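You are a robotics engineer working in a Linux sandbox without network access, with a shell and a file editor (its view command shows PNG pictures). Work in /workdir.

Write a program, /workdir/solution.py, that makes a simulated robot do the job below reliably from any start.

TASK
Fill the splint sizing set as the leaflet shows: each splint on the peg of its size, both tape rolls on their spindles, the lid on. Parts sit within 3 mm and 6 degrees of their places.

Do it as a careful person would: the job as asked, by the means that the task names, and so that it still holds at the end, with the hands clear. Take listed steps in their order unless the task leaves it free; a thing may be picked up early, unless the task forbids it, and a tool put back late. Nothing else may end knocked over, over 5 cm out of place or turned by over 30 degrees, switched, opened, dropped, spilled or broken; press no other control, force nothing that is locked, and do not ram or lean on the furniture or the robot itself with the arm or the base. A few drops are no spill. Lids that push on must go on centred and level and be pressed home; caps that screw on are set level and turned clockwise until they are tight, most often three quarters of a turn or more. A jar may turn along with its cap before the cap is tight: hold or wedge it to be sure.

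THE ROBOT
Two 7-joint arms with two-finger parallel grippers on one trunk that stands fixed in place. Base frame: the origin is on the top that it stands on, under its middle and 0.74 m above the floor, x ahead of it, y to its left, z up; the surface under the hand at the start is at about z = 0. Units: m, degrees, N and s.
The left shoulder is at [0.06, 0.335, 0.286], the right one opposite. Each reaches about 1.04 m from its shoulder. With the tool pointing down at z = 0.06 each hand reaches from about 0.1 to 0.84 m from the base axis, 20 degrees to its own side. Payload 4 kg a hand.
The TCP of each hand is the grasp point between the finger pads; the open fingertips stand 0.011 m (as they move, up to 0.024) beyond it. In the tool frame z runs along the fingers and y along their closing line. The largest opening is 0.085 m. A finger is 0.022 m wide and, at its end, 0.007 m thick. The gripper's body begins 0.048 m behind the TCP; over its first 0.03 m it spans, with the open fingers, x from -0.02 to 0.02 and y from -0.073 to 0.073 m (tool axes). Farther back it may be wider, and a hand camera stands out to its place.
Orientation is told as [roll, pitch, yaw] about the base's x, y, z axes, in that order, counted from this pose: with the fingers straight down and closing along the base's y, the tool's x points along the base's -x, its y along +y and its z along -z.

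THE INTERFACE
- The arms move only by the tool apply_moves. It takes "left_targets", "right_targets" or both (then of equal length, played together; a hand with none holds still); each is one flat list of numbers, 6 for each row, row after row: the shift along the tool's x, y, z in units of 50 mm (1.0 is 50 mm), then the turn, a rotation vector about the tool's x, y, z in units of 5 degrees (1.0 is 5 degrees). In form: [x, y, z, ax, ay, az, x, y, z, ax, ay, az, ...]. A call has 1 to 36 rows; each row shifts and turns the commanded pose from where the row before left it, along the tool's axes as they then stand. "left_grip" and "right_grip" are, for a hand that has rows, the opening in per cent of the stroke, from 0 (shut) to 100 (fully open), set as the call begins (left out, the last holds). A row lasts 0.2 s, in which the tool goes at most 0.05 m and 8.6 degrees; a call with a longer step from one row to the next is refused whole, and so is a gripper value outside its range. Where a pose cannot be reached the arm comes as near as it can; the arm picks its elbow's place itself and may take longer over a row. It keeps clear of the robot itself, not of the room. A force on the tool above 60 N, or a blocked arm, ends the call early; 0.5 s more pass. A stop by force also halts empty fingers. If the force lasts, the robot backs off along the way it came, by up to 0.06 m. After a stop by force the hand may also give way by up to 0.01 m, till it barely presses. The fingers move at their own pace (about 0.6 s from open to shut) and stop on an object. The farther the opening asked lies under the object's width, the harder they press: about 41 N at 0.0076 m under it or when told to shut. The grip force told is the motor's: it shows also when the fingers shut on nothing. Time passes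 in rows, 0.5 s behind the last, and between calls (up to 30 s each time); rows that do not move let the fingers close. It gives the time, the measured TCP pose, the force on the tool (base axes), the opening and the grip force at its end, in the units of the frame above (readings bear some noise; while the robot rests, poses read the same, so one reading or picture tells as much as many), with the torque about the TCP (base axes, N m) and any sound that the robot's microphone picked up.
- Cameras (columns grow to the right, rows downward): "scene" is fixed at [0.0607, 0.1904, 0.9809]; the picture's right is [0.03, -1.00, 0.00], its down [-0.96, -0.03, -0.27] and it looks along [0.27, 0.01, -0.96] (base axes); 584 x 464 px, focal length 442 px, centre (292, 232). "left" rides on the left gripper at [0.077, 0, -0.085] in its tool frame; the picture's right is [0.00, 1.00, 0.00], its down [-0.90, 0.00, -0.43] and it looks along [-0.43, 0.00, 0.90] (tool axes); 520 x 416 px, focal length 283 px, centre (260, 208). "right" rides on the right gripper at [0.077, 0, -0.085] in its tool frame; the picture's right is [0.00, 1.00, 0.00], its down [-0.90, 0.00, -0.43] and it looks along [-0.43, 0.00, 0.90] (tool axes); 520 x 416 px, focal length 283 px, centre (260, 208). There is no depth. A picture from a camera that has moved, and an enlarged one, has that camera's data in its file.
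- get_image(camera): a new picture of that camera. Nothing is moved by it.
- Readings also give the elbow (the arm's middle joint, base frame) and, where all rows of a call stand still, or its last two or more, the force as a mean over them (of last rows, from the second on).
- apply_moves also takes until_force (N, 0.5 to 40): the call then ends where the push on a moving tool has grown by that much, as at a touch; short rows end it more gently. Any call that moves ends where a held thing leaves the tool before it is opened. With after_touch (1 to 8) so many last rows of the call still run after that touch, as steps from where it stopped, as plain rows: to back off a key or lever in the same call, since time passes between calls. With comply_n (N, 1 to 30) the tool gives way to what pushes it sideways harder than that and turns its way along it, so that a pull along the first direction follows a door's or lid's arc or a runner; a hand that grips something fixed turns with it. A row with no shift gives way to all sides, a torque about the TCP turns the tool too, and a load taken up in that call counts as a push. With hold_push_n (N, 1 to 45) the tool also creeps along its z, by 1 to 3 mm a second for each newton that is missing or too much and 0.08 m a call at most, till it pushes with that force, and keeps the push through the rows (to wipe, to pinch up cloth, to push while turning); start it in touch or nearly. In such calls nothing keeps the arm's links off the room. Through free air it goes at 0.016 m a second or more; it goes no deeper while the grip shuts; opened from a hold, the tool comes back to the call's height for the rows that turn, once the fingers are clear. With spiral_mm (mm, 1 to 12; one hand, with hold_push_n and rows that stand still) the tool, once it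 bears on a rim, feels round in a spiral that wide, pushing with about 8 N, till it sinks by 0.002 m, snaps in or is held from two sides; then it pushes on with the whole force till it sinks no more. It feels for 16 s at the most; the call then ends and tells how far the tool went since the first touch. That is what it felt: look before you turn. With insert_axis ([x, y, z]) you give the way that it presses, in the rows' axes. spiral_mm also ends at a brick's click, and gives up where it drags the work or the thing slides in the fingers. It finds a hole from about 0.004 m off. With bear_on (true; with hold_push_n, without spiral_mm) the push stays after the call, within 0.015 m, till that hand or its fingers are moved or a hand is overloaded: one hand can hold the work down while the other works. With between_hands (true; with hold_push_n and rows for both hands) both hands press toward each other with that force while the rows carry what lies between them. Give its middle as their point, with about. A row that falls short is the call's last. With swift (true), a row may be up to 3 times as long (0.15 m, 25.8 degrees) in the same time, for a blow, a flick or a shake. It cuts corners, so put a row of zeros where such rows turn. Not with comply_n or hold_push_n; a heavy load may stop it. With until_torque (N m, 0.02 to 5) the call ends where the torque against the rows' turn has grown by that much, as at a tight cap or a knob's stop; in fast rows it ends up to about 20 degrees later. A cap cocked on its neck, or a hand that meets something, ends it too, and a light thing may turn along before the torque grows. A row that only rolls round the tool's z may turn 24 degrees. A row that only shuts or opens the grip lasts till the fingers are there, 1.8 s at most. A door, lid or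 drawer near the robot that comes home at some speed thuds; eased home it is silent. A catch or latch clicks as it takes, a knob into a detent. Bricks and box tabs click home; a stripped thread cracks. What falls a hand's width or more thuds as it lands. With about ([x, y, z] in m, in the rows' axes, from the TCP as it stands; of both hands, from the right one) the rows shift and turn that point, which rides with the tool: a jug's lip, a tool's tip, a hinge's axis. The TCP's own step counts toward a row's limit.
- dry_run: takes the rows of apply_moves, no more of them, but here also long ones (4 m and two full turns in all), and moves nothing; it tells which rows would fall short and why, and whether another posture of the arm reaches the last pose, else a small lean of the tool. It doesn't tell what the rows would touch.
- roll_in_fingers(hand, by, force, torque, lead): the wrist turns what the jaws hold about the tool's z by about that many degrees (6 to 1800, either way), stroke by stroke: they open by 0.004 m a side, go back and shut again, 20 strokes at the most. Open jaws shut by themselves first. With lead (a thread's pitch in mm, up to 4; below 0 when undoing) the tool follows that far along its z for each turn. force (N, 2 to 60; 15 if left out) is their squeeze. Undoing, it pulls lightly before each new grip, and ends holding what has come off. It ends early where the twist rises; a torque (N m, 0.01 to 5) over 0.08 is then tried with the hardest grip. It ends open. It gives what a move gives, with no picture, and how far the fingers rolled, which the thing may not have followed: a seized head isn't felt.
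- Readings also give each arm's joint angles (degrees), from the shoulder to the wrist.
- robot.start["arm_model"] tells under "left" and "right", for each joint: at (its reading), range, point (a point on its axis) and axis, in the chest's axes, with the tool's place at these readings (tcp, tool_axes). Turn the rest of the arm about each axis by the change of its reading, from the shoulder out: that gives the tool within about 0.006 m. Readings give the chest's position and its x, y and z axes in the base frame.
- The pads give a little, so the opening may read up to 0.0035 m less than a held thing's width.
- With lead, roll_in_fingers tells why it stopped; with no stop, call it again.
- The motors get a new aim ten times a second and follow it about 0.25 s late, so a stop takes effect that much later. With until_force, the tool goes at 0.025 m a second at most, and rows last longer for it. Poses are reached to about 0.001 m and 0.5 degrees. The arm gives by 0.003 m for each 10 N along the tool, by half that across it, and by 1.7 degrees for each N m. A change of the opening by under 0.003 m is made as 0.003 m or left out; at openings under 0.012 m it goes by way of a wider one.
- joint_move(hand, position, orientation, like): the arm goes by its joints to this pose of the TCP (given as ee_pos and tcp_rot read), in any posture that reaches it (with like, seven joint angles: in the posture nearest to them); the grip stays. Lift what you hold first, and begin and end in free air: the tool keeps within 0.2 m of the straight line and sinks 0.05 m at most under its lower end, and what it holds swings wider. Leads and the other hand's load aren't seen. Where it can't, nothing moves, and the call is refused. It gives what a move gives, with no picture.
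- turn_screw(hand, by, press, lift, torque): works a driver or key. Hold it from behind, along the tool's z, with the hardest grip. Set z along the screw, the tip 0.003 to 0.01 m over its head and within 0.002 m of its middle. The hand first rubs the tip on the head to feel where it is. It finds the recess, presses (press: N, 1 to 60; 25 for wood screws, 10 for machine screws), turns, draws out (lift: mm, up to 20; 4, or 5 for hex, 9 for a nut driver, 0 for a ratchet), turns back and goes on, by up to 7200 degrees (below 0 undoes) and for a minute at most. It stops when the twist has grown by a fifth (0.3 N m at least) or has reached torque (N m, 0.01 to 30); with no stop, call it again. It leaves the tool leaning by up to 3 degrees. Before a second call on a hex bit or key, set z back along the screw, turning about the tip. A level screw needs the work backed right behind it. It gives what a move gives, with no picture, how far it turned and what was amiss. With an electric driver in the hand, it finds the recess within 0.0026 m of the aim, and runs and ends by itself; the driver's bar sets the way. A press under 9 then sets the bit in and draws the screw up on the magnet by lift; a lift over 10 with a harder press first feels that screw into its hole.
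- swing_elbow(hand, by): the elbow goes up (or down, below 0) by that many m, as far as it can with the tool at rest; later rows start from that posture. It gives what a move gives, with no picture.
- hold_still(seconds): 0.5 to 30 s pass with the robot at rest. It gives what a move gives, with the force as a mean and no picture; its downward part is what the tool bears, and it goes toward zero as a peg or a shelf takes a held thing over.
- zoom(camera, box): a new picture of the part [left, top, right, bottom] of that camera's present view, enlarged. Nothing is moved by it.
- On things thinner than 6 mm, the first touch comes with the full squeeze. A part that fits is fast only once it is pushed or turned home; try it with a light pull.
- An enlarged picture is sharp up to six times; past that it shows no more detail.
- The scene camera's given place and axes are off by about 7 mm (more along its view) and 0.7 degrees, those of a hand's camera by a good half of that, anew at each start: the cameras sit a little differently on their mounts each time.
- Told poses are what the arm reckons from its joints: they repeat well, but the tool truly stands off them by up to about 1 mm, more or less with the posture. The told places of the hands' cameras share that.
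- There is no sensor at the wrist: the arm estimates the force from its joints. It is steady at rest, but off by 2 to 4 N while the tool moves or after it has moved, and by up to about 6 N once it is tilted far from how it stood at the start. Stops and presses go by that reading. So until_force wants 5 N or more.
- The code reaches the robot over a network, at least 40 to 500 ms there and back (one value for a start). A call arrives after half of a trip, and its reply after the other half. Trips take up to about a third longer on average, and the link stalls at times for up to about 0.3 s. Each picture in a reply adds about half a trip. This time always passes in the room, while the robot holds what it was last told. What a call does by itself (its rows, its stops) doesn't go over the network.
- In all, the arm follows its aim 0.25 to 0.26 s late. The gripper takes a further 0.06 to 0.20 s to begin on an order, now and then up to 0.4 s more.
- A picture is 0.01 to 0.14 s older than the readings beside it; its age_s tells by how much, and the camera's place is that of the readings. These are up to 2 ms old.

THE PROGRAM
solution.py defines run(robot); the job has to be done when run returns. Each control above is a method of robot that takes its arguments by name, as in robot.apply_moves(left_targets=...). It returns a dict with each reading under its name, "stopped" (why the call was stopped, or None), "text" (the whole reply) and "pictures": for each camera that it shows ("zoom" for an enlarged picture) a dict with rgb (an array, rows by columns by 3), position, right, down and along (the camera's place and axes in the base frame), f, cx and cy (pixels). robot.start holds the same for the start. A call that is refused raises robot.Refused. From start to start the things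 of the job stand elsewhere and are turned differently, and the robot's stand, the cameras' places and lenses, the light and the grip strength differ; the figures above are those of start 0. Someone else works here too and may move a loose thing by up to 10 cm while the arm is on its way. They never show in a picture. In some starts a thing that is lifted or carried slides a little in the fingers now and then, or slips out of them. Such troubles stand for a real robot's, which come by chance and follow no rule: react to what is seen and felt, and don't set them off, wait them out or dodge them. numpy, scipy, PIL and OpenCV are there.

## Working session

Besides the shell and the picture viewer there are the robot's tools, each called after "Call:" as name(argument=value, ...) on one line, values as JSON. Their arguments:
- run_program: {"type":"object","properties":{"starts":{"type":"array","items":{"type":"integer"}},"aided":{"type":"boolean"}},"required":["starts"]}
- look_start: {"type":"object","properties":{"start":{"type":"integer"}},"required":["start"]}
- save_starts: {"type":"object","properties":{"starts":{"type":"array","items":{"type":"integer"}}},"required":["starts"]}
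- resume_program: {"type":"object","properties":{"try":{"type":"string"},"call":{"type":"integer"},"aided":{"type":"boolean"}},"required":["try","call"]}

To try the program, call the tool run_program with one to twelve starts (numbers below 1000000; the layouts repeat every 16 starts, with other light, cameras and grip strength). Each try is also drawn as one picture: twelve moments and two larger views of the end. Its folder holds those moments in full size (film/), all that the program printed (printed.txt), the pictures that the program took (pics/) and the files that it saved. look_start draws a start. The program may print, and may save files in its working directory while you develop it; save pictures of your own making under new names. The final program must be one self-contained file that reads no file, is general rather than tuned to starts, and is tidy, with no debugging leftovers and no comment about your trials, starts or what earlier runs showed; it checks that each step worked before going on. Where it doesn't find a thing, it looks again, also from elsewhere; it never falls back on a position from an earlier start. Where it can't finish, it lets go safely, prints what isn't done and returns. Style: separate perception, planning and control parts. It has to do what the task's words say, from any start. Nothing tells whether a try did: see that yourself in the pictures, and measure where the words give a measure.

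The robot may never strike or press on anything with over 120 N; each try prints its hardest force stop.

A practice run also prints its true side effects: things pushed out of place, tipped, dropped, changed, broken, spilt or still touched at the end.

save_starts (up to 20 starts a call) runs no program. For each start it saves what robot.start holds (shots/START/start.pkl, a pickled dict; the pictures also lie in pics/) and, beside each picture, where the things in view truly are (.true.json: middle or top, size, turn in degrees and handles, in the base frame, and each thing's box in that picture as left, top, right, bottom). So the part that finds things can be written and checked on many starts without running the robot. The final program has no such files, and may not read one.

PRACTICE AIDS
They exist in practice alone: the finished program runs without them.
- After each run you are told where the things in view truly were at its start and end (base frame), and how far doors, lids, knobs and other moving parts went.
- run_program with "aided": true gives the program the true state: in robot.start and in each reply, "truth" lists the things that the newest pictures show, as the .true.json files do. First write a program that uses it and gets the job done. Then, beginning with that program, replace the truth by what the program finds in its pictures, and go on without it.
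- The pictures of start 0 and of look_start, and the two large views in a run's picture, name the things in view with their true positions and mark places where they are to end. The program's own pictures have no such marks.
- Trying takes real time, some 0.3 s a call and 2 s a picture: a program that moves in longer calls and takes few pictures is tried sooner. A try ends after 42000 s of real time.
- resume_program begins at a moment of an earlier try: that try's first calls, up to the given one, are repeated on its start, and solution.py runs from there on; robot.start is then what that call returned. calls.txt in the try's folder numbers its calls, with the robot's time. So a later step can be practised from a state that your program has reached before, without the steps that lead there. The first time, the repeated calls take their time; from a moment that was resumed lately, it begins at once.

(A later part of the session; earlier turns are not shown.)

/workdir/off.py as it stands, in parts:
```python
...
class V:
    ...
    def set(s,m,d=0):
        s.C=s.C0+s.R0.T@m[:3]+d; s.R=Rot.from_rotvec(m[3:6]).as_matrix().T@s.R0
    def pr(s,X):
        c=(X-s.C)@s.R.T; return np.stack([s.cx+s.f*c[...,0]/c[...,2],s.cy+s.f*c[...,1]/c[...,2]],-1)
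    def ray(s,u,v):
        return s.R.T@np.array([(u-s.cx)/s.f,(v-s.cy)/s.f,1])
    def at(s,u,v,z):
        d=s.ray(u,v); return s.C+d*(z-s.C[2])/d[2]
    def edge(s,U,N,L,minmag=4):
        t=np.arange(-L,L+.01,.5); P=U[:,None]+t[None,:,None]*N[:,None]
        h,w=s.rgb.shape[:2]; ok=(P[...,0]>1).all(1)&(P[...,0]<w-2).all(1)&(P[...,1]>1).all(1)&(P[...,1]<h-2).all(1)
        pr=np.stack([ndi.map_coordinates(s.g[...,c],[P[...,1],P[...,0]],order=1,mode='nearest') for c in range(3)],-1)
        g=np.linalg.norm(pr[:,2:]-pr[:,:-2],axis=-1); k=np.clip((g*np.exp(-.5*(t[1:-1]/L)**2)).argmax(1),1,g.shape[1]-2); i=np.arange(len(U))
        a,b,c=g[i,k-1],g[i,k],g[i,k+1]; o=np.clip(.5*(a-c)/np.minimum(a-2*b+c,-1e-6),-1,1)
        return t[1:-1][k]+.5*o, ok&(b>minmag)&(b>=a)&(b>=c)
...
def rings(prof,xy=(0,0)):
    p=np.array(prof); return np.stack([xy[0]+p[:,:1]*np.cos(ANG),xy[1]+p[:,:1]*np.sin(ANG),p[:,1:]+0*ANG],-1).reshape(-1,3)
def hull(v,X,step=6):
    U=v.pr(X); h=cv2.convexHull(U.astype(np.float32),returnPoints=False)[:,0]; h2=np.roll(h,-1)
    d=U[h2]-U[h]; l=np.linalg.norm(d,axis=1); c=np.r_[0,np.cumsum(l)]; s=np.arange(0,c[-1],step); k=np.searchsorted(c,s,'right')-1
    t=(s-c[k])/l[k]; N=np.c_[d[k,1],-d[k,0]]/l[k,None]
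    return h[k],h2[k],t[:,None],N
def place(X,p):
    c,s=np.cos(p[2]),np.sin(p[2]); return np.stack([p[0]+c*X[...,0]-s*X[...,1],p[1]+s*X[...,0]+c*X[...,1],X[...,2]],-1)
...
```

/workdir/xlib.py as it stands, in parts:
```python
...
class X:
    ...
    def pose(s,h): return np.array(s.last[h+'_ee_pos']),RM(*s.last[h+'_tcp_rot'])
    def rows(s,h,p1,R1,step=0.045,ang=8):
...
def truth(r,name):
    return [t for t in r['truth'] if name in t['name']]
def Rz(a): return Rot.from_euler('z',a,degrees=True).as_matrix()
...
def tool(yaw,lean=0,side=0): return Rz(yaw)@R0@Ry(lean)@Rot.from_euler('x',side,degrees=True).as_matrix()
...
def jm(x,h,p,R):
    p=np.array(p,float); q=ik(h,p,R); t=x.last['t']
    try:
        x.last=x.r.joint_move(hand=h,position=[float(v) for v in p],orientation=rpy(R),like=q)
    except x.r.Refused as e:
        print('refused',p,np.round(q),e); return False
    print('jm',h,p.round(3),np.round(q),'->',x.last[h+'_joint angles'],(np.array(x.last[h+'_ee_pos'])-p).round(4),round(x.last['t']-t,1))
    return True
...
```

View /workdir/v/a.png

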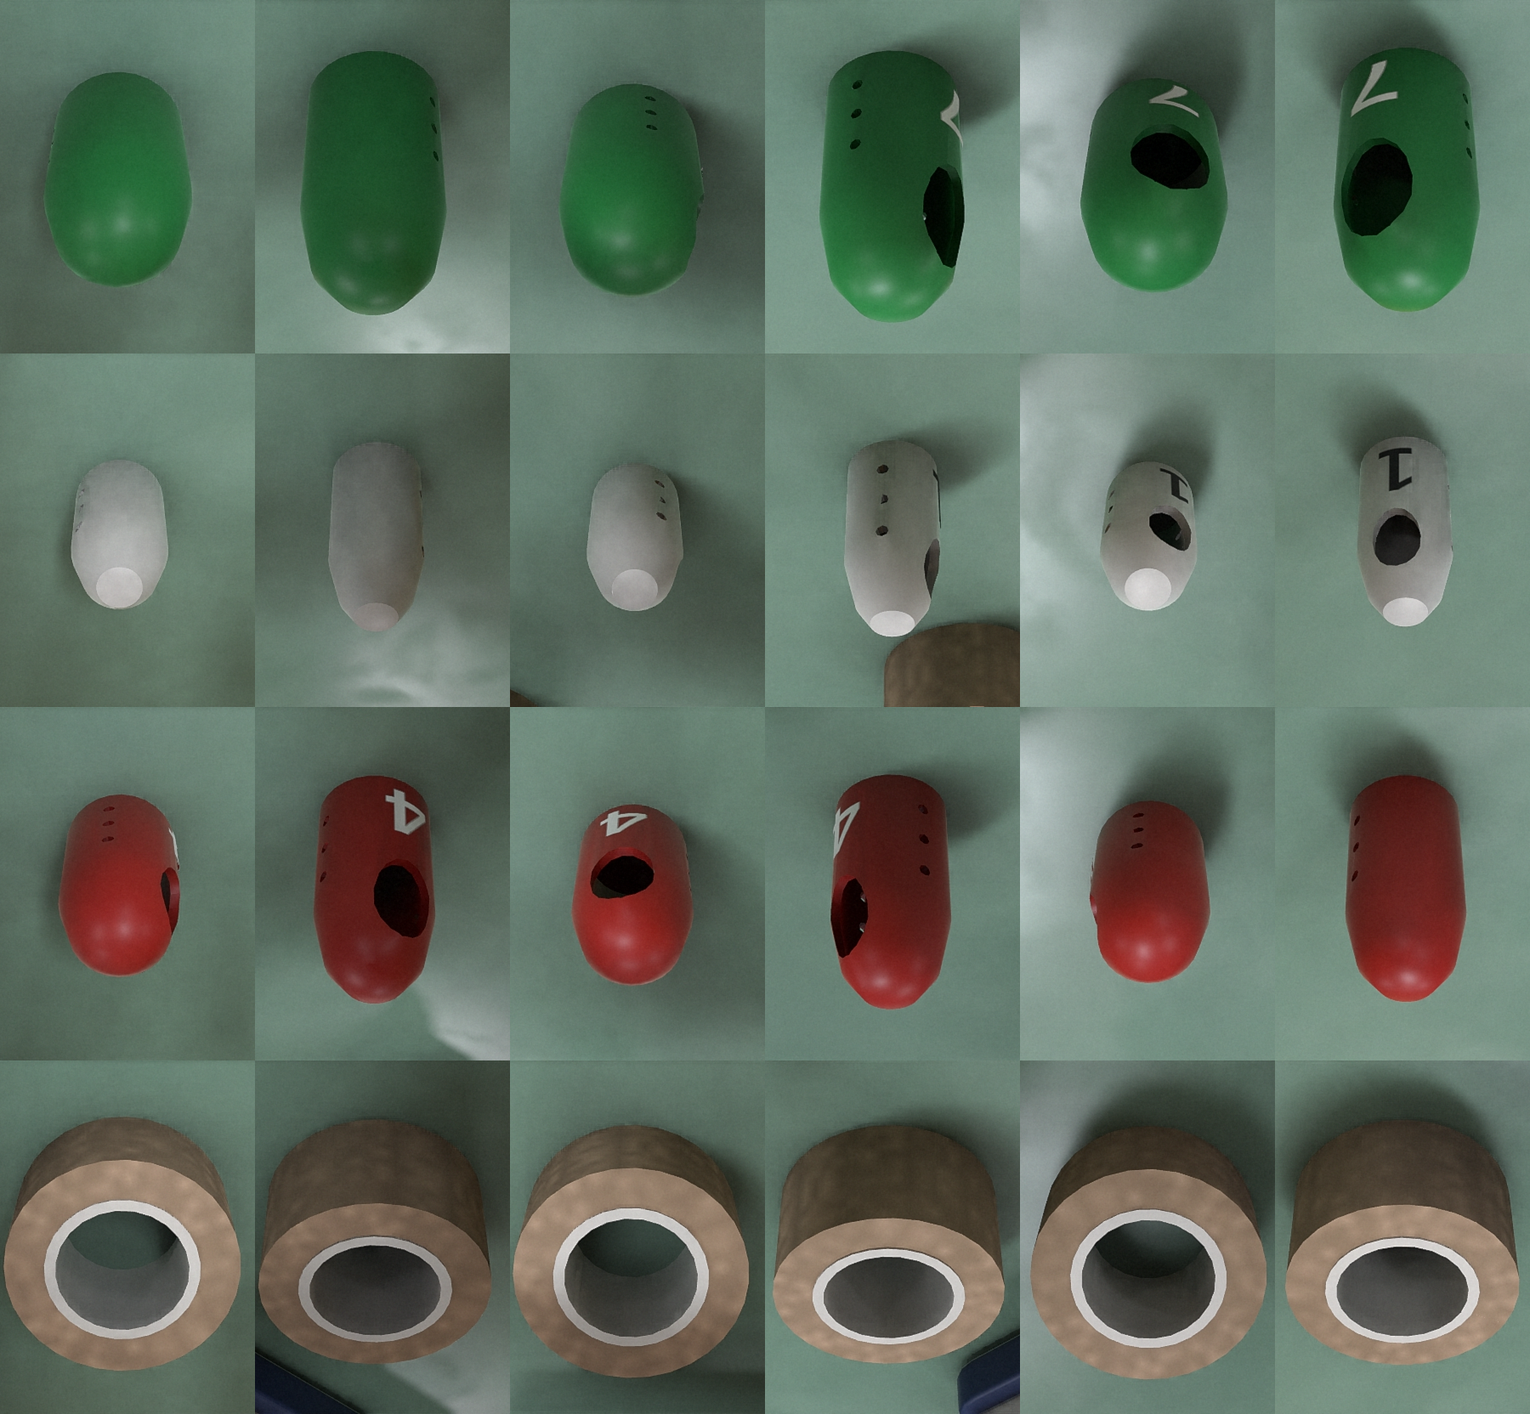

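View /workdir/v/b.png

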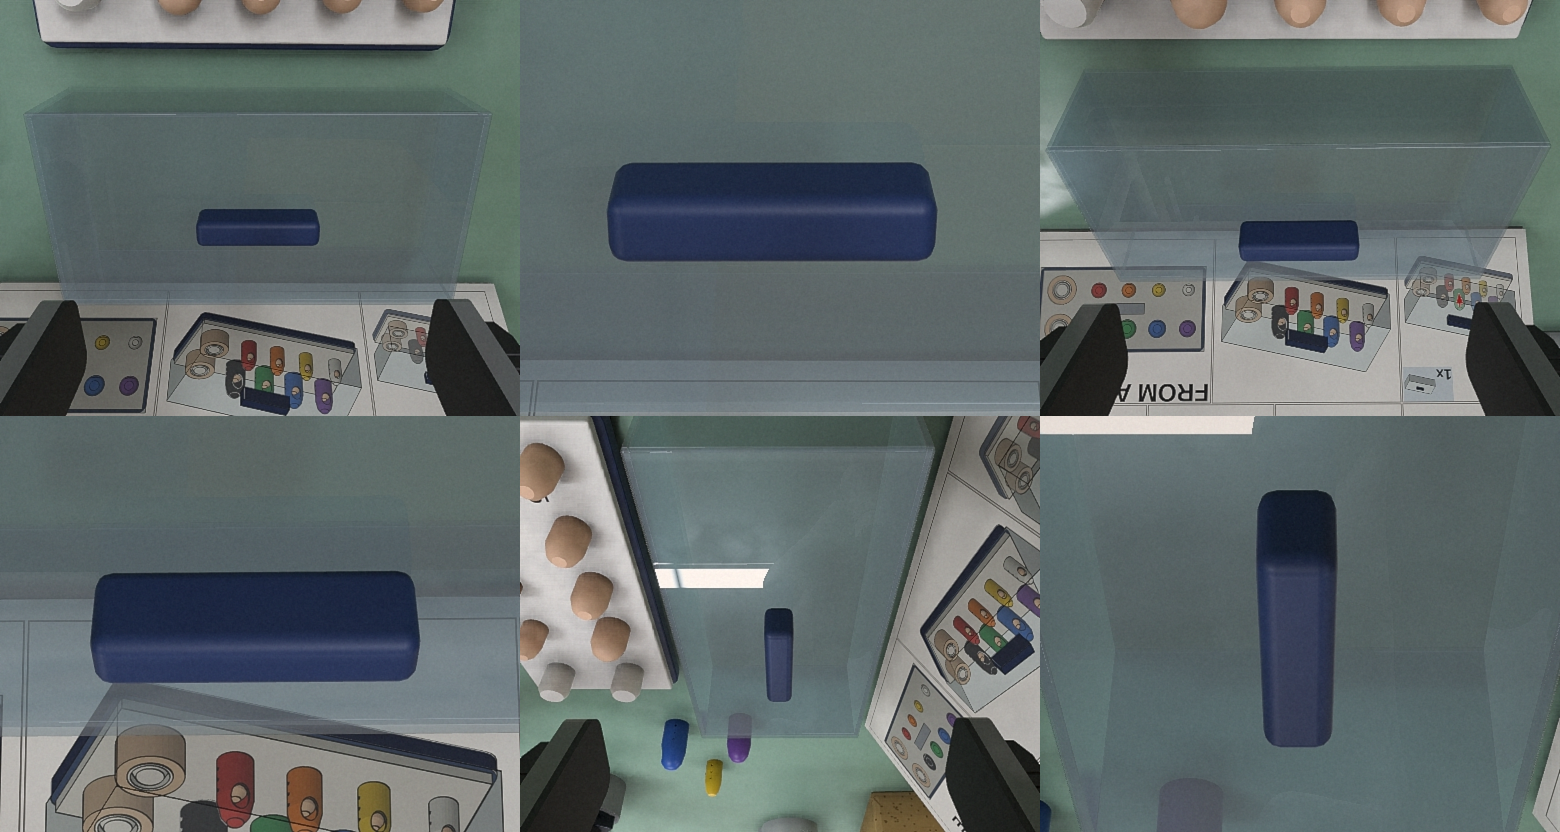

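View /workdir/v/c.png

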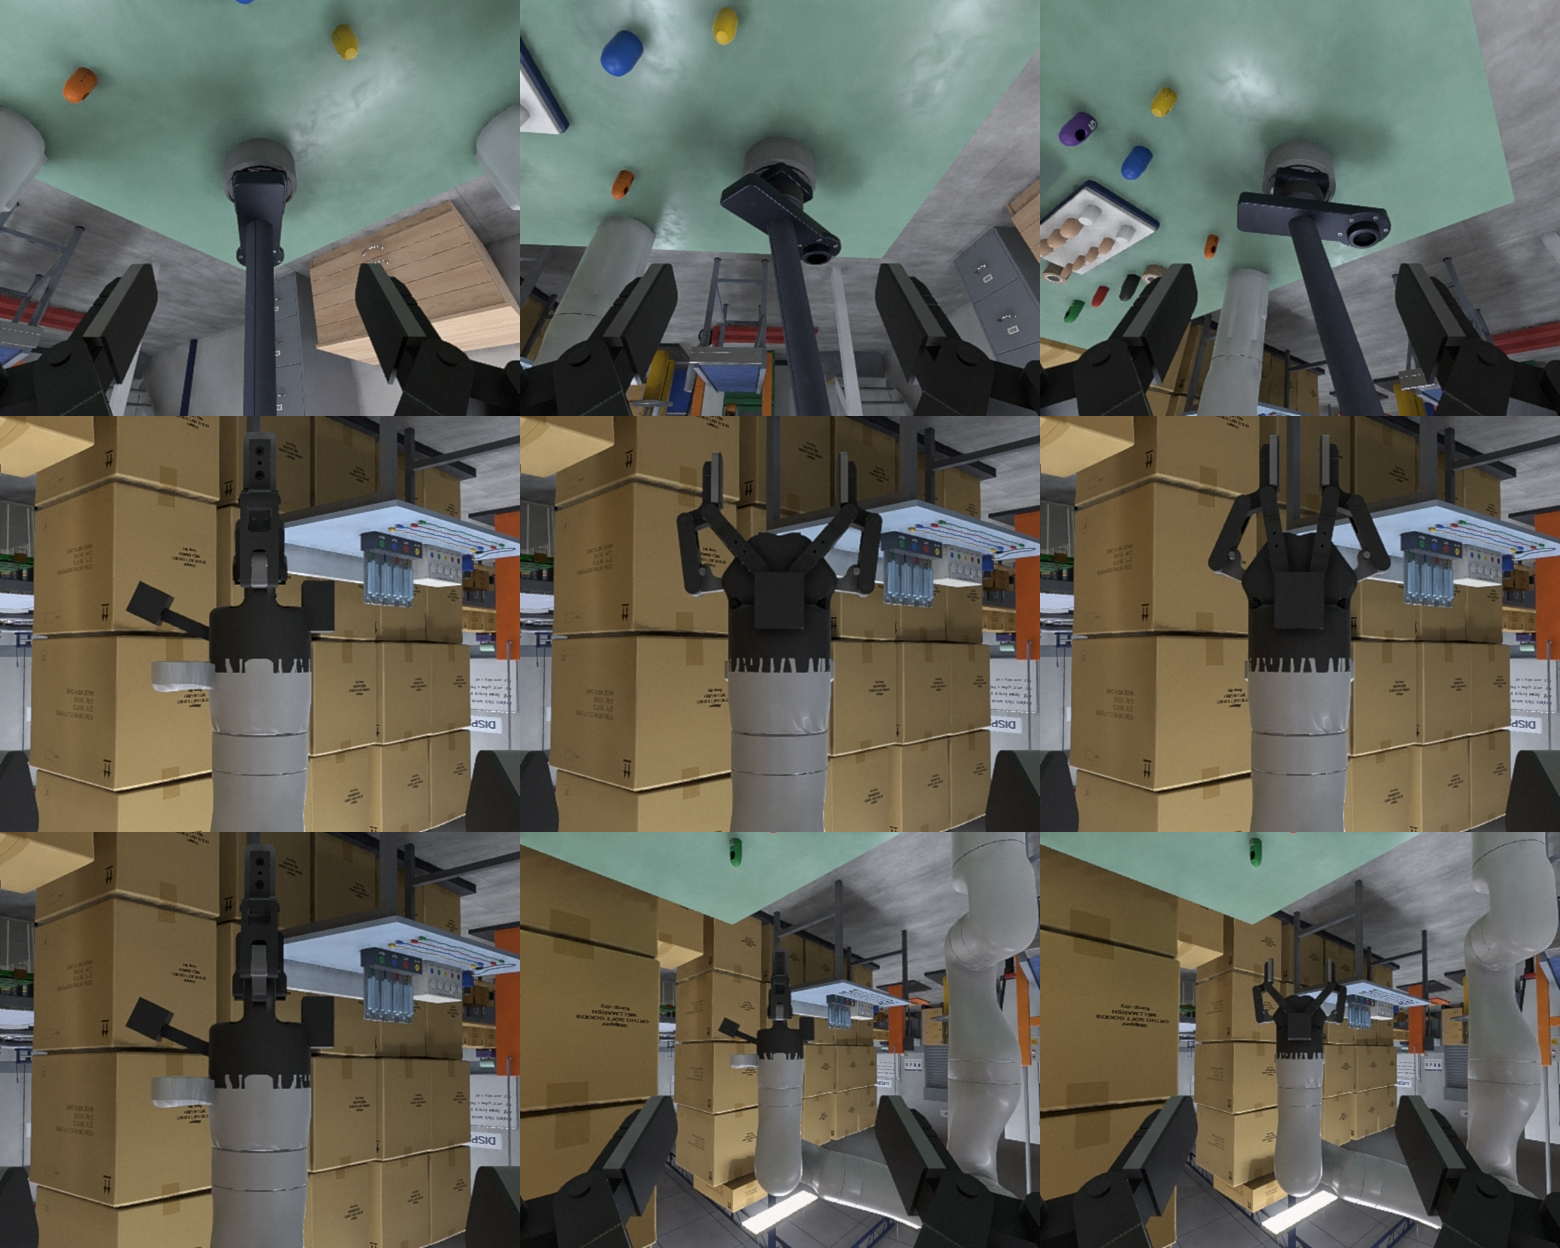

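```bash
cd /workdir; cat >> off.py <<'E'
def fromdict(d):
    s=V.__new__(V); s.rgb=d['rgb']; s.C0=np.array(d['position']); M=np.array([d['right'],d['down'],d['along']]); u,_,vt=np.linalg.svd(M); s.R0=u@vt
    s.f,s.cx,s.cy=d['f'],d['cx']-.5,d['cy']-.5; s.set(np.zeros(6)); s.g=cv2.GaussianBlur(s.rgb.astype(np.float32),(0,0),0.8); return s
def rbox(levels):
    out=[]
    for a,b,r,z in levels:
        t=np.concatenate([np.linspace(k*np.pi/2,(k+1)*np.pi/2,6) for k in range(4)]);sx=np.repeat([1,-1,-1,1],6);sy=np.repeat([1,1,-1,-1],6)
        out.append(np.c_[sx*(a-r)+r*np.cos(t),sy*(b-r)+r*np.sin(t),z+0*t])
    return np.concatenate(out)
def fit(vs,P,model,Ls,sig,free=(),dsig=.3):
    keys=list(P);p0=np.array([P[k] for k in keys],float);n=len(keys);x=np.r_[p0,np.zeros(3*len(vs))]
    def res(x,obs,sg):
        M=model(dict(zip(keys,x)));out=[]
        for j,v in enumerate(vs):
            v.set(MOUNT,x[n+3*j:n+3*j+3]/1e3)
            for X,(a,b,t,N,d) in zip(M,obs[j]): out.append((v.pr(X[a]*(1-t)+X[b]*t)*N).sum(1)-d)
        return np.concatenate(out+[(x[:n]-p0)/sg,x[n:]/dsig])
    for it,L in enumerate(Ls):
        M=model(dict(zip(keys,x)));obs=[]
        for j,v in enumerate(vs):
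            v.set(MOUNT,x[n+3*j:n+3*j+3]/1e3);o_=[]
            for X in M:
                a,b,t,N=hull(v,X,5);U=v.pr(X[a]*(1-t)+X[b]*t);o,ok=v.edge(U,N,L,2.5)
                o_.append((a[ok],b[ok],t[ok],N[ok],((U+o[:,None]*N)*N).sum(1)[ok]))
            obs.append(o_)
        sg=np.array([sig.get(k,5) if (it>1 or k in free) else .02 for k in keys])
        r=least_squares(res,x,args=(obs,sg),loss='soft_l1',f_scale=max(.4,L/6),max_nfev=10,x_scale='jac');x=r.x
    print(np.median(abs(r.fun)).round(2),{k:round(float(v),2) for k,v in zip(keys,x)})
    return dict(zip(keys,x))
MOUNT=np.r_[np.array([1.15,-2.65,2.13+1.2*.9])/1e3,np.radians([-.03,-.13,.23])]
E
cat > t4.py <<'E'
from off import *
import pickle
L=pickle.load(open('runs/007_start1/log.pkl','rb'))
un=[]
for name,i in [('green',6),('white',0),('red',3)]:
    ls=[l for l in L if l[0]==name];vs=[fromdict(l[2]) for l in ls];t=ls[0][1];R=9.3+.8*i;H=t['size'][2]*1e3
    def model(P): return [rings([(P['R'],P['z0']),(P['R'],P['z0']+P['h1']),(P['r2'],P['z0']+P['h2']),(P['r3'],P['z0']+P['H'])],(P['x'],P['y']))/1e3]
    P=fit(vs,dict(x=t['centre'][0]*1e3,y=t['centre'][1]*1e3,z0=0,R=R,h1=H*.65,r2=R*.8,h2=H*.88,r3=R*.42,H=H),model,[30,20,12,8,5,3,3,2.5],{},('x','y'));print(t)
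    z=np.arange(H,0,-.25);th=np.radians(np.arange(-180,180,.5)+t['yaw']-90);r=np.interp(z,[0,P['h1'],P['h2'],P['H']],[P['R'],P['R'],P['r2'],P['r3']])
    X=np.stack([P['x']+r[:,None]*np.cos(th),P['y']+r[:,None]*np.sin(th),z[:,None]+P['z0']+0*th],-1)/1e3;acc=0;ws=0
    for v in vs:
        U=v.pr(X).astype(np.float32);d=v.C-X;w=np.maximum((d[...,0]*np.cos(th)+d[...,1]*np.sin(th))/np.linalg.norm(d,axis=-1),0)**8+1e-12
        acc=acc+w[...,None]*cv2.remap(v.rgb,U[...,0],U[...,1],cv2.INTER_LINEAR);ws=ws+w
    im=(acc/ws[...,None]*1.5).clip(0,255).astype(np.uint8)
    for k in range(0,int(H),5): im[int((H-k)*4)-1,::8]=(0,255,255)
    for a in range(0,720,60): im[::6,a]=(255,255,0)
    un.append(im)
Image.fromarray(np.vstack(un)).resize((1440,sum(len(u) for u in un)*2)).save('v/a.png')
ls=[l for l in L if l[0]=='tape'];vs=[fromdict(l[2]) for l in ls];t=ls[0][1]
def model(P): return [rings(p,(P['x'],P['y']))/1e3 for p in ([(P['R'],P['z0']),(P['R'],P['H'])],[(P['c'],P['H2'])],[(P['r'],P['H2'])])]
fit(vs,dict(x=458,y=350,z0=0,R=22,H=25,c=14.5,r=12.5,H2=25.2),model,[8,6,5,4,3,3,2.5],{},('x','y'))
vs=[fromdict(l[2]) for l in L if l[0]=='handle']
def model(P):
    r=P['r'];return [place(rbox([(P['a']-r+r*np.cos(a),P['b']-r+r*np.cos(a),r*np.cos(a)+.01,z+s*r*np.sin(a)) for z,s in ((P['z0']+r,-1),(P['H']-r,1)) for a in np.radians([0,30,60,90])])/1e3,[P['x']/1e3,P['y']/1e3,np.radians(P['yaw'])])]
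Q=fit(vs,dict(x=467,y=99,yaw=-135,a=32,b=7,z0=75,H=93,r=3),model,[20,16,12,8,5,3,3,2.5],{},('x','y','yaw'))
vs=[fromdict(l[2]) for l in L if l[0]=='lid']
def model(P): return [place(rbox([(P['a'],P['b'],.5,P['z0']),(P['a'],P['b'],.5,P['H'])])/1e3,[P['x']/1e3,P['y']/1e3,np.radians(P['yaw'])])]
fit(vs,dict(x=Q['x'],y=Q['y'],yaw=Q['yaw'],a=128,b=64,z0=0,H=Q['z0']),model,[6,5,5,4,3,3,2.5],{},('x','y','yaw'))
hs=[l for l in L if l[0]=='hand']
for k,pts in [(1,[(246,432),(275,432),(240,492),(280,492),(234,545),(285,545),(210,606),(310,606),(140,580),(126,610),(160,625),(173,596),(152,662),(152,690),(335,581),(335,631),(210,735),(310,735)]),(3,[(705,453),(851,453),(700,505),(678,515),(881,515),(686,594),(870,594),(779,534),(755,572),(728,606),(832,606)]),(5,[(1268,435),(1330,435),(1260,447),(1260,484),(1237,495),(1209,565),(1302,534)])]:
    v=fromdict(hs[k][2]);v.set(np.zeros(6));p=np.array(hs[k][1][0]);o=[]
    for u,w in pts:
        d=v.ray(u%520,w-416);X=v.C+d*(p[1]-v.C[1])/d[1];o.append(tuple(int(a) for a in np.round((X-p)[[0,2]]*1e3)))
    print(hs[k][1][1],o)
ps=[fromdict(l[2]) for l in L if l[0]=='post']
def tri(obs):
    A=0;b=0
    for k,u,w in obs:
        d=ps[k].ray(u%520,w);d/=np.linalg.norm(d);Pj=np.eye(3)-np.outer(d,d);A=A+Pj;b=b+Pj@ps[k].C
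    return (np.linalg.solve(A,b)*1e3).round()
print('bracket',tri([(0,283,184),(1,751,181),(2,1241,205)]),tri([(0,234,184),(1,722,206),(2,1238,228)]),'ring',tri([(1,818,257),(2,1362,237)]),'polefoot',tri([(1,780,222),(2,1302,222)]))
for k,u,w in [(1,800,330),(1,815,410),(2,1340,330),(2,1370,410)]:
    d=ps[k].ray(u%520,w);print('pole',((ps[k].C-d*ps[k].C[1]/d[1])*1e3).round())
print('base',ps[0].at(260,138,0),ps[0].at(223,165,0.04),ps[0].at(297,165,.04))
E
python3 t4.py
```

```text
0.18 {'x': 478.53, 'y': 514.43, 'z0': -0.8, 'R': 13.93, 'h1': 32.85, 'r2': 11.42, 'h2': 45.35, 'r3': 6.78, 'H': 51.36}
{'name': 'green mallet splint', 'centre': [0.48, 0.515, 0.026], 'size': [0.028, 0.028, 0.052], 'yaw': 30.0, 'tilt': 0, 'foot_top_z': [0.0, 0.052]}
0.16 {'x': 533.19, 'y': 369.62, 'z0': -0.75, 'R': 9.28, 'h1': 24.4, 'r2': 6.97, 'h2': 34.13, 'r3': 4.17, 'H': 38.54}
{'name': 'white mallet splint', 'centre': [0.534, 0.37, 0.02], 'size': [0.019, 0.019, 0.039], 'yaw': 12.0, 'tilt': 0, 'foot_top_z': [0.0, 0.039]}
0.18 {'x': 392.81, 'y': 425.87, 'z0': -0.87, 'R': 11.58, 'h1': 28.51, 'r2': 9.26, 'h2': 39.49, 'r3': 5.5, 'H': 44.92}
{'name': 'red mallet splint', 'centre': [0.394, 0.426, 0.023], 'size': [0.023, 0.023, 0.046], 'yaw': 146.0, 'tilt': 0, 'foot_top_z': [0.0, 0.046]}
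0.14 {'x': 457.09, 'y': 350.2, 'z0': -0.52, 'R': 21.89, 'H': 23.46, 'c': 14.44, 'r': 12.33, 'H2': 23.94}
0.1 {'x': 465.82, 'y': 98.64, 'yaw': -135.04, 'a': 34.83, 'b': 7.89, 'z0': 70.25, 'H': 92.13, 'r': 3.92}
0.23 {'x': 465.71, 'y': 98.8, 'yaw': -135.09, 'a': 127.48, 'b': 63.88, 'z0': -0.11, 'H': 69.74}
-180 [(12, -31), (-10, -31), (16, 15), (-13, 15), (21, 55), (-17, 55), (38, 100), (-36, 100), (90, 81), (100, 103), (75, 114), (65, 93), (80, 141), (80, 162), (-54, 81), (-54, 118), (37, 195), (-35, 194)]
-90 [(57, -14), (-52, -14), (60, 25), (77, 33), (-74, 33), (70, 92), (-66, 91), (1, 47), (19, 75), (39, 100), (-38, 100)]
-90 [(25, -28), (-22, -28), (31, -19), (30, 9), (48, 18), (68, 70), (-1, 47)]
bracket [ 71. -24. 106.] [ 71.  24. 107.] ring [-74.  -6. 122.] polefoot [ -3.   1. 102.]
pole [-34.   0. 222.]
pole [-52.   0. 288.]
pole [-37.   0. 230.]
pole [-55.   0. 290.]
base [ 0.0482 -0.0006 -0.    ] [0.0368 0.0462 0.04  ] [ 0.0364 -0.0472  0.04  ]
```

View /workdir/v/a.png

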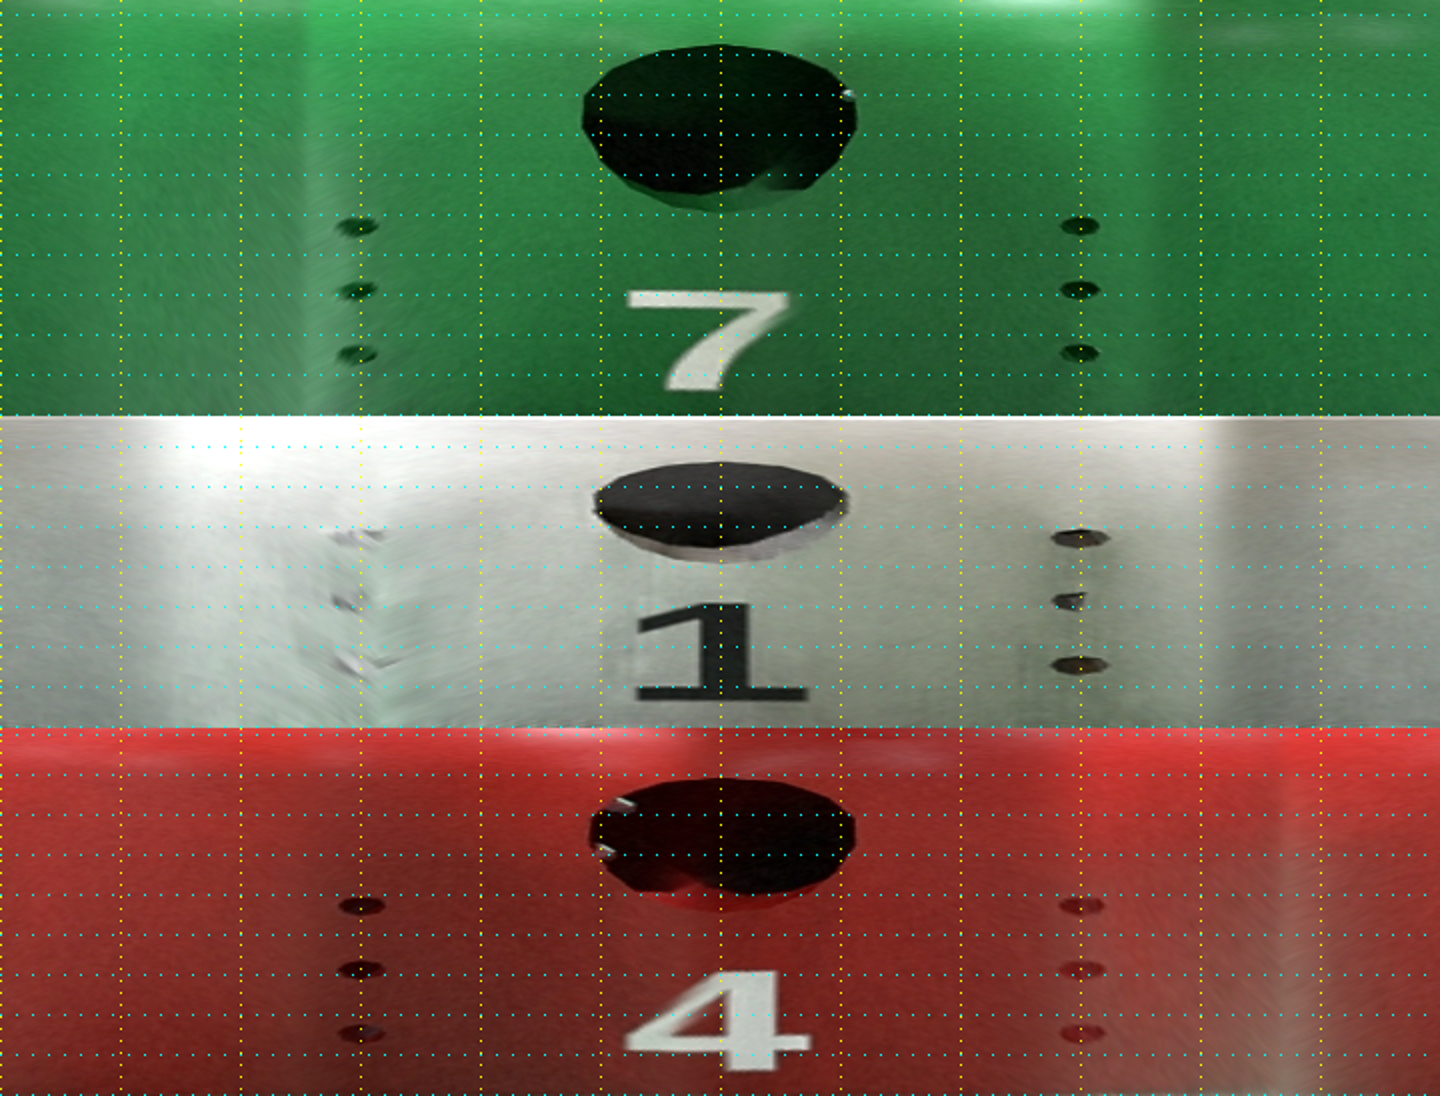

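```bash
cd /workdir
cat xlib.py > solution.py; cat >> solution.py <<'E'
def run(robot):
    x=X(robot)
    jm(x,'right',[0.33,-0.25,0.4],tool(0))
    jm(x,'left',[0.4,0.4,0.15],tool(-90))
    p0=np.array(x.last['left_ee_pos']);R=tool(-90);c=np.zeros(3);t0=time.time()
    for d in [(0,0,0),(.3,0,0),(.3,0,0),(.3,0,0),(.3,0,0),(0,0,0),(-1,0,0),(0,1,0),(0,0,-1),(40,0,0),(0,0,0),(-40,0,0),(0,40,0),(0,-40,0),(0,0,-40),(0,0,0),(0,0,40),(0,0,0),(0,0,-40),(0,0,40)]:
        c+=d;r=robot.apply_moves(left_targets=[float(v) for v in R.T@np.array(d)/50]+[0,0,0]);x.last=r
        print(d,((np.array(r['left_ee_pos'])-p0)*1e3-c).round(1),r['left_tcp_rot'],r['left_force'])
    print('wall',time.time()-t0)
    def mv(p,R,step=.04,**k):
        x.last=r=robot.apply_moves(left_targets=x.rows('left',np.array(p,float),R,step),**k)
        print(np.round((np.array(r['left_ee_pos'])-p)*1e3,1),r['left_force'],r['left_gripper_width'],r['left_grasp_force'],r['stopped'],[k for k in r if 'left' not in k and 'right' not in k and 'chest' not in k and k not in('t','text','stopped','pictures','truth')])
    def tr(n):
        r=robot.get_image(camera='left');t=truth(r,n)[0];print({k:t[k] for k in t if k!='box'});return np.array(t['centre']),t['yaw']
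    mv([0.313,0.363,0.15],tool(-90));P,yw=tr('black');g=tool(yw-180)
    mv([P[0],P[1],.12],g,left_grip=50);mv([P[0],P[1],.034],g);mv([P[0],P[1],.034],g,left_grip=30)
    mv([P[0],P[1],.13],g);g=tool(-135.6-180)
    T=np.array([0.3517,0.202,0])+Rz(-135.6)@[.036,.03,0]
    mv([0.313,0.363,.13],tool(-180));mv(T+[0,0,.13],tool(-250));mv(T+[0,0,.09],g);tr('black')
    mv(T+[0,0,.052],g,step=.002,until_force=8);print(x.last['text'][-400:]);tr('black')
    mv(x.last['left_ee_pos'],g,left_grip=45);mv(T+[0,0,.2],g);tr('black')
    mv([.467,.099,.2],tool(-225));g=tool(-135);mv([.467,.099,.15],g);P,yw=tr('lid');g=tool(yw)
    mv([P[0],P[1],.098],g);mv([P[0],P[1],.098],g,left_grip=10);mv([P[0],P[1],.2],g);tr('lid');g=tool(-135.6)
    mv([.3517,.202,.2],g);tr('lid');mv([.3517,.202,.125],g,step=.02);tr('lid')
    mv([.3517,.202,.105],g,step=.002,until_force=15);print(x.last['text'][-400:]);tr('lid')
    z=x.last['left_ee_pos'][2]
    for dx in (0.004,-0.004): mv(np.array([.3517,.202,z+.002])+g[:,1]*dx,g,step=.002);tr('stand');tr('lid')
    mv(x.last['left_ee_pos'],g,left_grip=45);mv([.3517,.202,.25],g);tr('lid')
E
```

```text
(no output)
```

Call:
run_program(starts=[1], aided=true)

```text
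start 1: the program ran to its end; ended at 72 s after 59 calls; force stops 0; side effects: none; picture: runs/008_start1/film.png
truly, at the start (base frame, m): sizing stand middle [0.352, 0.202, 0.025], turned -136.0 degrees; white mallet splint middle [0.534, 0.37, 0.02], turned 12.0 degrees; yellow mallet splint middle [0.171, -0.081, 0.021], turned -123.0 degrees; orange mallet splint middle [0.131, 0.188, 0.022], turned -45.0 degrees; red mallet splint middle [0.394, 0.426, 0.023], turned 146.0 degrees; purple mallet splint middle [0.278, -0.03, 0.024], turned -79.0 degrees; blue mallet splint middle [0.219, 0.01, 0.025], turned -142.0 degrees; green mallet splint middle [0.48, 0.515, 0.026], turned 30.0 degrees; black mallet splint middle [0.313, 0.363, 0.027], turned 67.0 degrees; strapping tape roll middle [0.458, 0.35, 0.013], turned 155.0 degrees; strapping tape roll middle [0.256, 0.322, 0.013], turned 74.0 degrees; sizing set lid middle [0.467, 0.099, 0.047], turned -135.0 degrees; sizing set leaflet middle [0.585, -0.048, 0.133], turned -135.0 degrees
truly, at the end (base frame, m): sizing stand middle [0.352, 0.202, 0.025], turned -136.0 degrees; white mallet splint middle [0.534, 0.37, 0.02], turned 12.0 degrees; yellow mallet splint middle [0.171, -0.081, 0.021], turned -123.0 degrees; orange mallet splint middle [0.131, 0.188, 0.022], turned -45.0 degrees; red mallet splint middle [0.394, 0.426, 0.023], turned 146.0 degrees; purple mallet splint middle [0.278, -0.03, 0.024], turned -79.0 degrees; blue mallet splint middle [0.219, 0.01, 0.025], turned -142.0 degrees; green mallet splint middle [0.48, 0.515, 0.026], turned 30.0 degrees; black mallet splint middle [0.348, 0.156, 0.049], turned -135.0 degrees; strapping tape roll middle [0.458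, 0.35, 0.013], turned 155.0 degrees; strapping tape roll middle [0.256, 0.322, 0.013], turned 74.0 degrees; sizing set lid middle [0.351, 0.203, 0.061], turned -135.0 degrees; sizing set leaflet middle [0.585, -0.048, 0.133], turned -135.0 degrees; set sleeves carton middle [0.237, -0.414, 0.06], turned -133.0 degrees
.467, 0.099, 0.047], 'size': [0.256, 0.128, 0.093], 'yaw': -135.0, 'tilt': 0, 'foot_top_z': [0.0, 0.093]}
[-0.6 -1.3  0.1] [0.9, 1.1, -2.6] 0.0389 0.0 None []
[0.3 0.1 0.2] [1.1, 0.6, -2.6] 0.0161 19.3 None []
[-0.1  1.1 -0.4] [0.5, 0.4, -5.0] 0.0161 19.5 None []
{'name': 'sizing set lid', 'centre': [0.467, 0.1, 0.148], 'size': [0.256, 0.128, 0.093], 'yaw': -135.0, 'tilt': 0, 'foot_top_z': [0.101, 0.196]}
[0.6 0.3 0.7] [0.1, 0.8, -4.4] 0.0161 19.7 None []
{'name': 'sizing set lid', 'centre': [0.353, 0.203, 0.149], 'size': [0.256, 0.128, 0.093], 'yaw': -136.0, 'tilt': 1, 'foot_top_z': [0.101, 0.197]}
[ 0.3 -0.1 -0.2] [0.4, -0.7, -4.0] 0.0161 19.9 None []
{'name': 'sizing set lid', 'centre': [0.352, 0.203, 0.073], 'size': [0.256, 0.128, 0.093], 'yaw': -136.0, 'tilt': 0, 'foot_top_z': [0.026, 0.121]}
[ 0.8 -0.2  7. ] [1.3, 0.4, -3.8] 0.0161 19.4 stopped in row 10 (left hand): the force on the tool changed by as much as was asked; the commanded pose now lies on the row's line, as far along as the tool got []
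, -4.5, 0.2, 93.8, 0.0, 90.7, 163.6]
right_elbow: [0.0299, -0.3449, 0.705]
left joints allow a turn about the tool's z of: [320.0, -190.0]
chest position: [0.0, -0.0, 0.2858]
chest axes: [[1.0, 0.0, 0.0], [0.0, 1.0, 0.0], [0.0, 0.0, 1.0]]
stopped in row 10 (left hand): the force on the tool changed by as much as was asked; the commanded pose now lies on the row's line, as far along as the tool got
{'name': 'sizing set lid', 'centre': [0.353, 0.202, 0.061], 'size': [0.256, 0.128, 0.093], 'yaw': -135.0, 'tilt': 0, 'foot_top_z': [0.014, 0.107]}
[-1.4  1.  -0.3] [-1.4, 3.0, -3.8] 0.0161 19.3 None []
{'name': 'sizing stand', 'centre': [0.352, 0.202, 0.025], 'size': [0.256, 0.128, 0.05], 'yaw': -136.0, 'tilt': 0, 'foot_top_z': [0.0, 0.05]}
{'name': 'sizing set lid', 'centre': [0.353, 0.2, 0.062], 'size': [0.256, 0.128, 0.093], 'yaw': -136.0, 'tilt': 1, 'foot_top_z': [0.014, 0.11]}
[ 1.5 -0.9  0.6] [1.5, 0.2, -4.2] 0.0161 19.4 None []
{'name': 'sizing stand', 'centre': [0.352, 0.202, 0.025], 'size': [0.256, 0.128, 0.05], 'yaw': -136.0, 'tilt': 0, 'foot_top_z': [0.0, 0.05]}
{'name': 'sizing set lid', 'centre': [0.351, 0.204, 0.063], 'size': [0.256, 0.128, 0.093], 'yaw': -136.0, 'tilt': 1, 'foot_top_z': [0.015, 0.111]}
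[0.1 0.3 0.1] [0.7, 0.7, -2.0] 0.0389 0.1 None []
[-0.3 -0.2  0.3] [1.1, 0.8, -1.9] 0.0389 0.1 None []
{'name': 'sizing set lid', 'centre': [0.351, 0.203, 0.061], 'size': [0.256, 0.128, 0.093], 'yaw': -135.0, 'tilt': 0, 'foot_top_z': [0.014, 0.107]}
```

```bash
cd /workdir; grep -v "^left_\|^right_\|^chest" runs/008_start1/printed.txt | head -42 | cut -c1-200
```

```text
jm right [ 0.33 -0.25  0.4 ] [ 17.  -4.   0.  94.  -0.  91. 163.] -> [16.3, -4.7, 0.2, 93.9, 0.0, 90.6, 163.7] [-0.0002 -0.0003  0.    ] 2.7
jm left [0.4  0.4  0.15] [-12.  18.   0. 118.   0.  44. -78.] -> [-10.8, 17.9, 1.4, 118.2, -0.8, 43.9, -77.1] [-0.0001 -0.0002 -0.0003] 3.8
(0, 0, 0) [0.2 0.2 0.4] [0.0, -0.1, -90.1] [1.3, -0.5, -2.2]
(0.3, 0, 0) [-0.1  0.2  0.3] [0.0, -0.1, -90.1] [1.2, -0.5, -2.2]
(0.3, 0, 0) [-0.4  0.2  0.3] [0.0, -0.1, -90.1] [1.2, -0.6, -2.2]
(0.3, 0, 0) [-0.7  0.2  0.3] [0.0, -0.1, -90.1] [1.2, -0.6, -2.2]
(0.3, 0, 0) [ 0.4 -0.1  0.4] [0.0, -0.1, -90.1] [0.9, -0.3, -2.2]
(0, 0, 0) [0.3 0.  0.4] [0.0, -0.1, -90.1] [0.9, -0.4, -2.2]
(-1, 0, 0) [0.  0.4 0.3] [0.0, -0.1, -90.1] [1.1, -0.1, -2.0]
(0, 1, 0) [0.2 0.8 0.4] [0.0, -0.1, -90.1] [1.6, 0.1, -1.8]
(0, 0, -1) [-0.2  0.5  0.2] [0.0, -0.1, -90.1] [1.6, 0.2, -2.0]
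(40, 0, 0) [ 0.4 -0.1 -0.3] [-0.1, -0.1, -90.0] [1.5, 1.1, -1.9]
(0, 0, 0) [ 0.2 -0.1  0.4] [0.0, -0.1, -90.1] [1.4, 1.2, -1.8]
(-40, 0, 0) [ 0.4 -0.2  0.2] [0.2, -0.1, -90.1] [2.7, 0.5, -2.0]
(0, 40, 0) [0.4 0.2 0.3] [0.0, -0.3, -90.1] [1.7, 0.0, -1.5]
(0, -40, 0) [-0.4 -0.5 -0. ] [0.0, 0.0, -90.1] [1.1, 0.4, -1.7]
(0, 0, -40) [0.1 0.2 0.5] [0.0, -0.1, -90.1] [1.0, -0.9, -1.0]
(0, 0, 0) [0.  0.1 0.5] [0.0, -0.1, -90.1] [1.0, -0.8, -1.1]
(0, 0, 40) [-0.4  0.2  0.1] [0.1, -0.1, -90.1] [0.6, -0.5, -1.8]
(0, 0, 0) [-0.1  0.3 -0.2] [0.0, -0.1, -90.1] [0.4, -0.3, -1.9]
(0, 0, -40) [-0.1  0.4  0.4] [0.0, -0.2, -90.1] [2.6, -0.3, -3.1]
(0, 0, 40) [0.3 0.2 0.3] [0.1, -0.1, -90.1] [0.7, 0.7, -2.2]
wall 13.585197687149048
[-0.9  0.   0.2] [0.3, 0.3, -2.5] 0.0852 0.1 None []
{'name': 'black mallet splint', 'centre': [0.313, 0.363, 0.027], 'size': [0.03, 0.03, 0.054], 'yaw': 67.0, 'tilt': 0, 'foot_top_z': [0.0, 0.054]}
[ 1.  -0.1 -0.3] [0.9, 0.6, -2.4] 0.0427 0.0 None []
[-0.6  0.  -0.1] [1.4, 0.2, -2.0] 0.0427 0.1 None []
[-0.1  0.4  0.2] [1.3, -0.2, -2.2] 0.0295 17.5 None []
[0.2 0.3 0.6] [1.4, 0.5, -2.5] 0.0295 16.9 None []
[ 0.6  0.2 -0.9] [0.4, 0.3, -1.8] 0.0295 17.7 None []
[-0.1 -0.7 -0.8] [0.4, -0.8, -0.8] 0.0295 17.7 None []
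[ 0.   0.4 -0.6] [0.2, 0.7, -0.9] 0.0295 18.1 None []
{'name': 'black mallet splint', 'centre': [0.348, 0.156, 0.083], 'size': [0.03, 0.03, 0.054], 'yaw': -135.0, 'tilt': 0, 'foot_top_z': [0.056, 0.11]}
[0.5 0.6 4.1] [0.4, 0.0, -0.5] 0.0295 17.6 stopped in row 19 (left hand): the force on the tool changed by as much as was asked; the commanded pose now lies on the row's line, as far along as the tool
, -4.5, 0.2, 93.8, 0.0, 90.7, 163.6]
left joints allow a turn about the tool's z of: [140.0, -350.0]
stopped in row 19 (left hand): the force on the tool changed by as much as was asked; the commanded pose now lies on the row's line, as far along as the tool got
{'name': 'black mallet splint', 'centre': [0.348, 0.156, 0.049], 'size': [0.03, 0.03, 0.054], 'yaw': -135.0, 'tilt': 0, 'foot_top_z': [0.022, 0.076]}
[ 0.1  0.1 -0.1] [0.7, 0.3, -1.2] 0.0389 0.0 None []
[-1.2  0.7  0.3] [0.9, 1.0, -3.1] 0.0389 0.1 None []
{'name': 'black mallet splint', 'centre': [0.348, 0.156, 0.049], 'size': [0.03, 0.03, 0.054], 'yaw': -135.0, 'tilt': 0, 'foot_top_z': [0.022, 0.076]}
[ 0.6 -0.7 -0.8] [0.0, 0.1, -1.8] 0.0389 0.2 None []
```

```bash
cd /workdir
cat xlib.py > solution.py; cat >> solution.py <<'E'
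def run(robot):
    x=X(robot)
    for h,sg in (('left',1),('right',-1)):
        p,R=x.pose(h);p[2]=0.38;x.last=robot.apply_moves(**{h+'_targets':x.rows(h,p,R)})
    for h,sg in (('left',1),('right',-1)):
        p,R=x.pose(h);az=np.degrees(np.arctan2(p[1]-.33*sg,p[0]-.06));rel=(-az)%360
        if x.last[h+'_joint angles'][6]*sg>0 and rel>270: rel-=360
        if x.last[h+'_joint angles'][6]*sg<0 and rel<90: rel+=360
        for t in sorted([45,135,225,315],key=lambda t:abs(t-rel)):
            n=int(abs(t-rel)//20)+1
            x.last=robot.apply_moves(**{h+'_targets':[0,0,0,0,0,float(-(t-rel)/n/5)]*n});rel=t
            robot.get_image(camera=h)
    robot.get_image(camera='scene')
E
```

```text
(no output)
```

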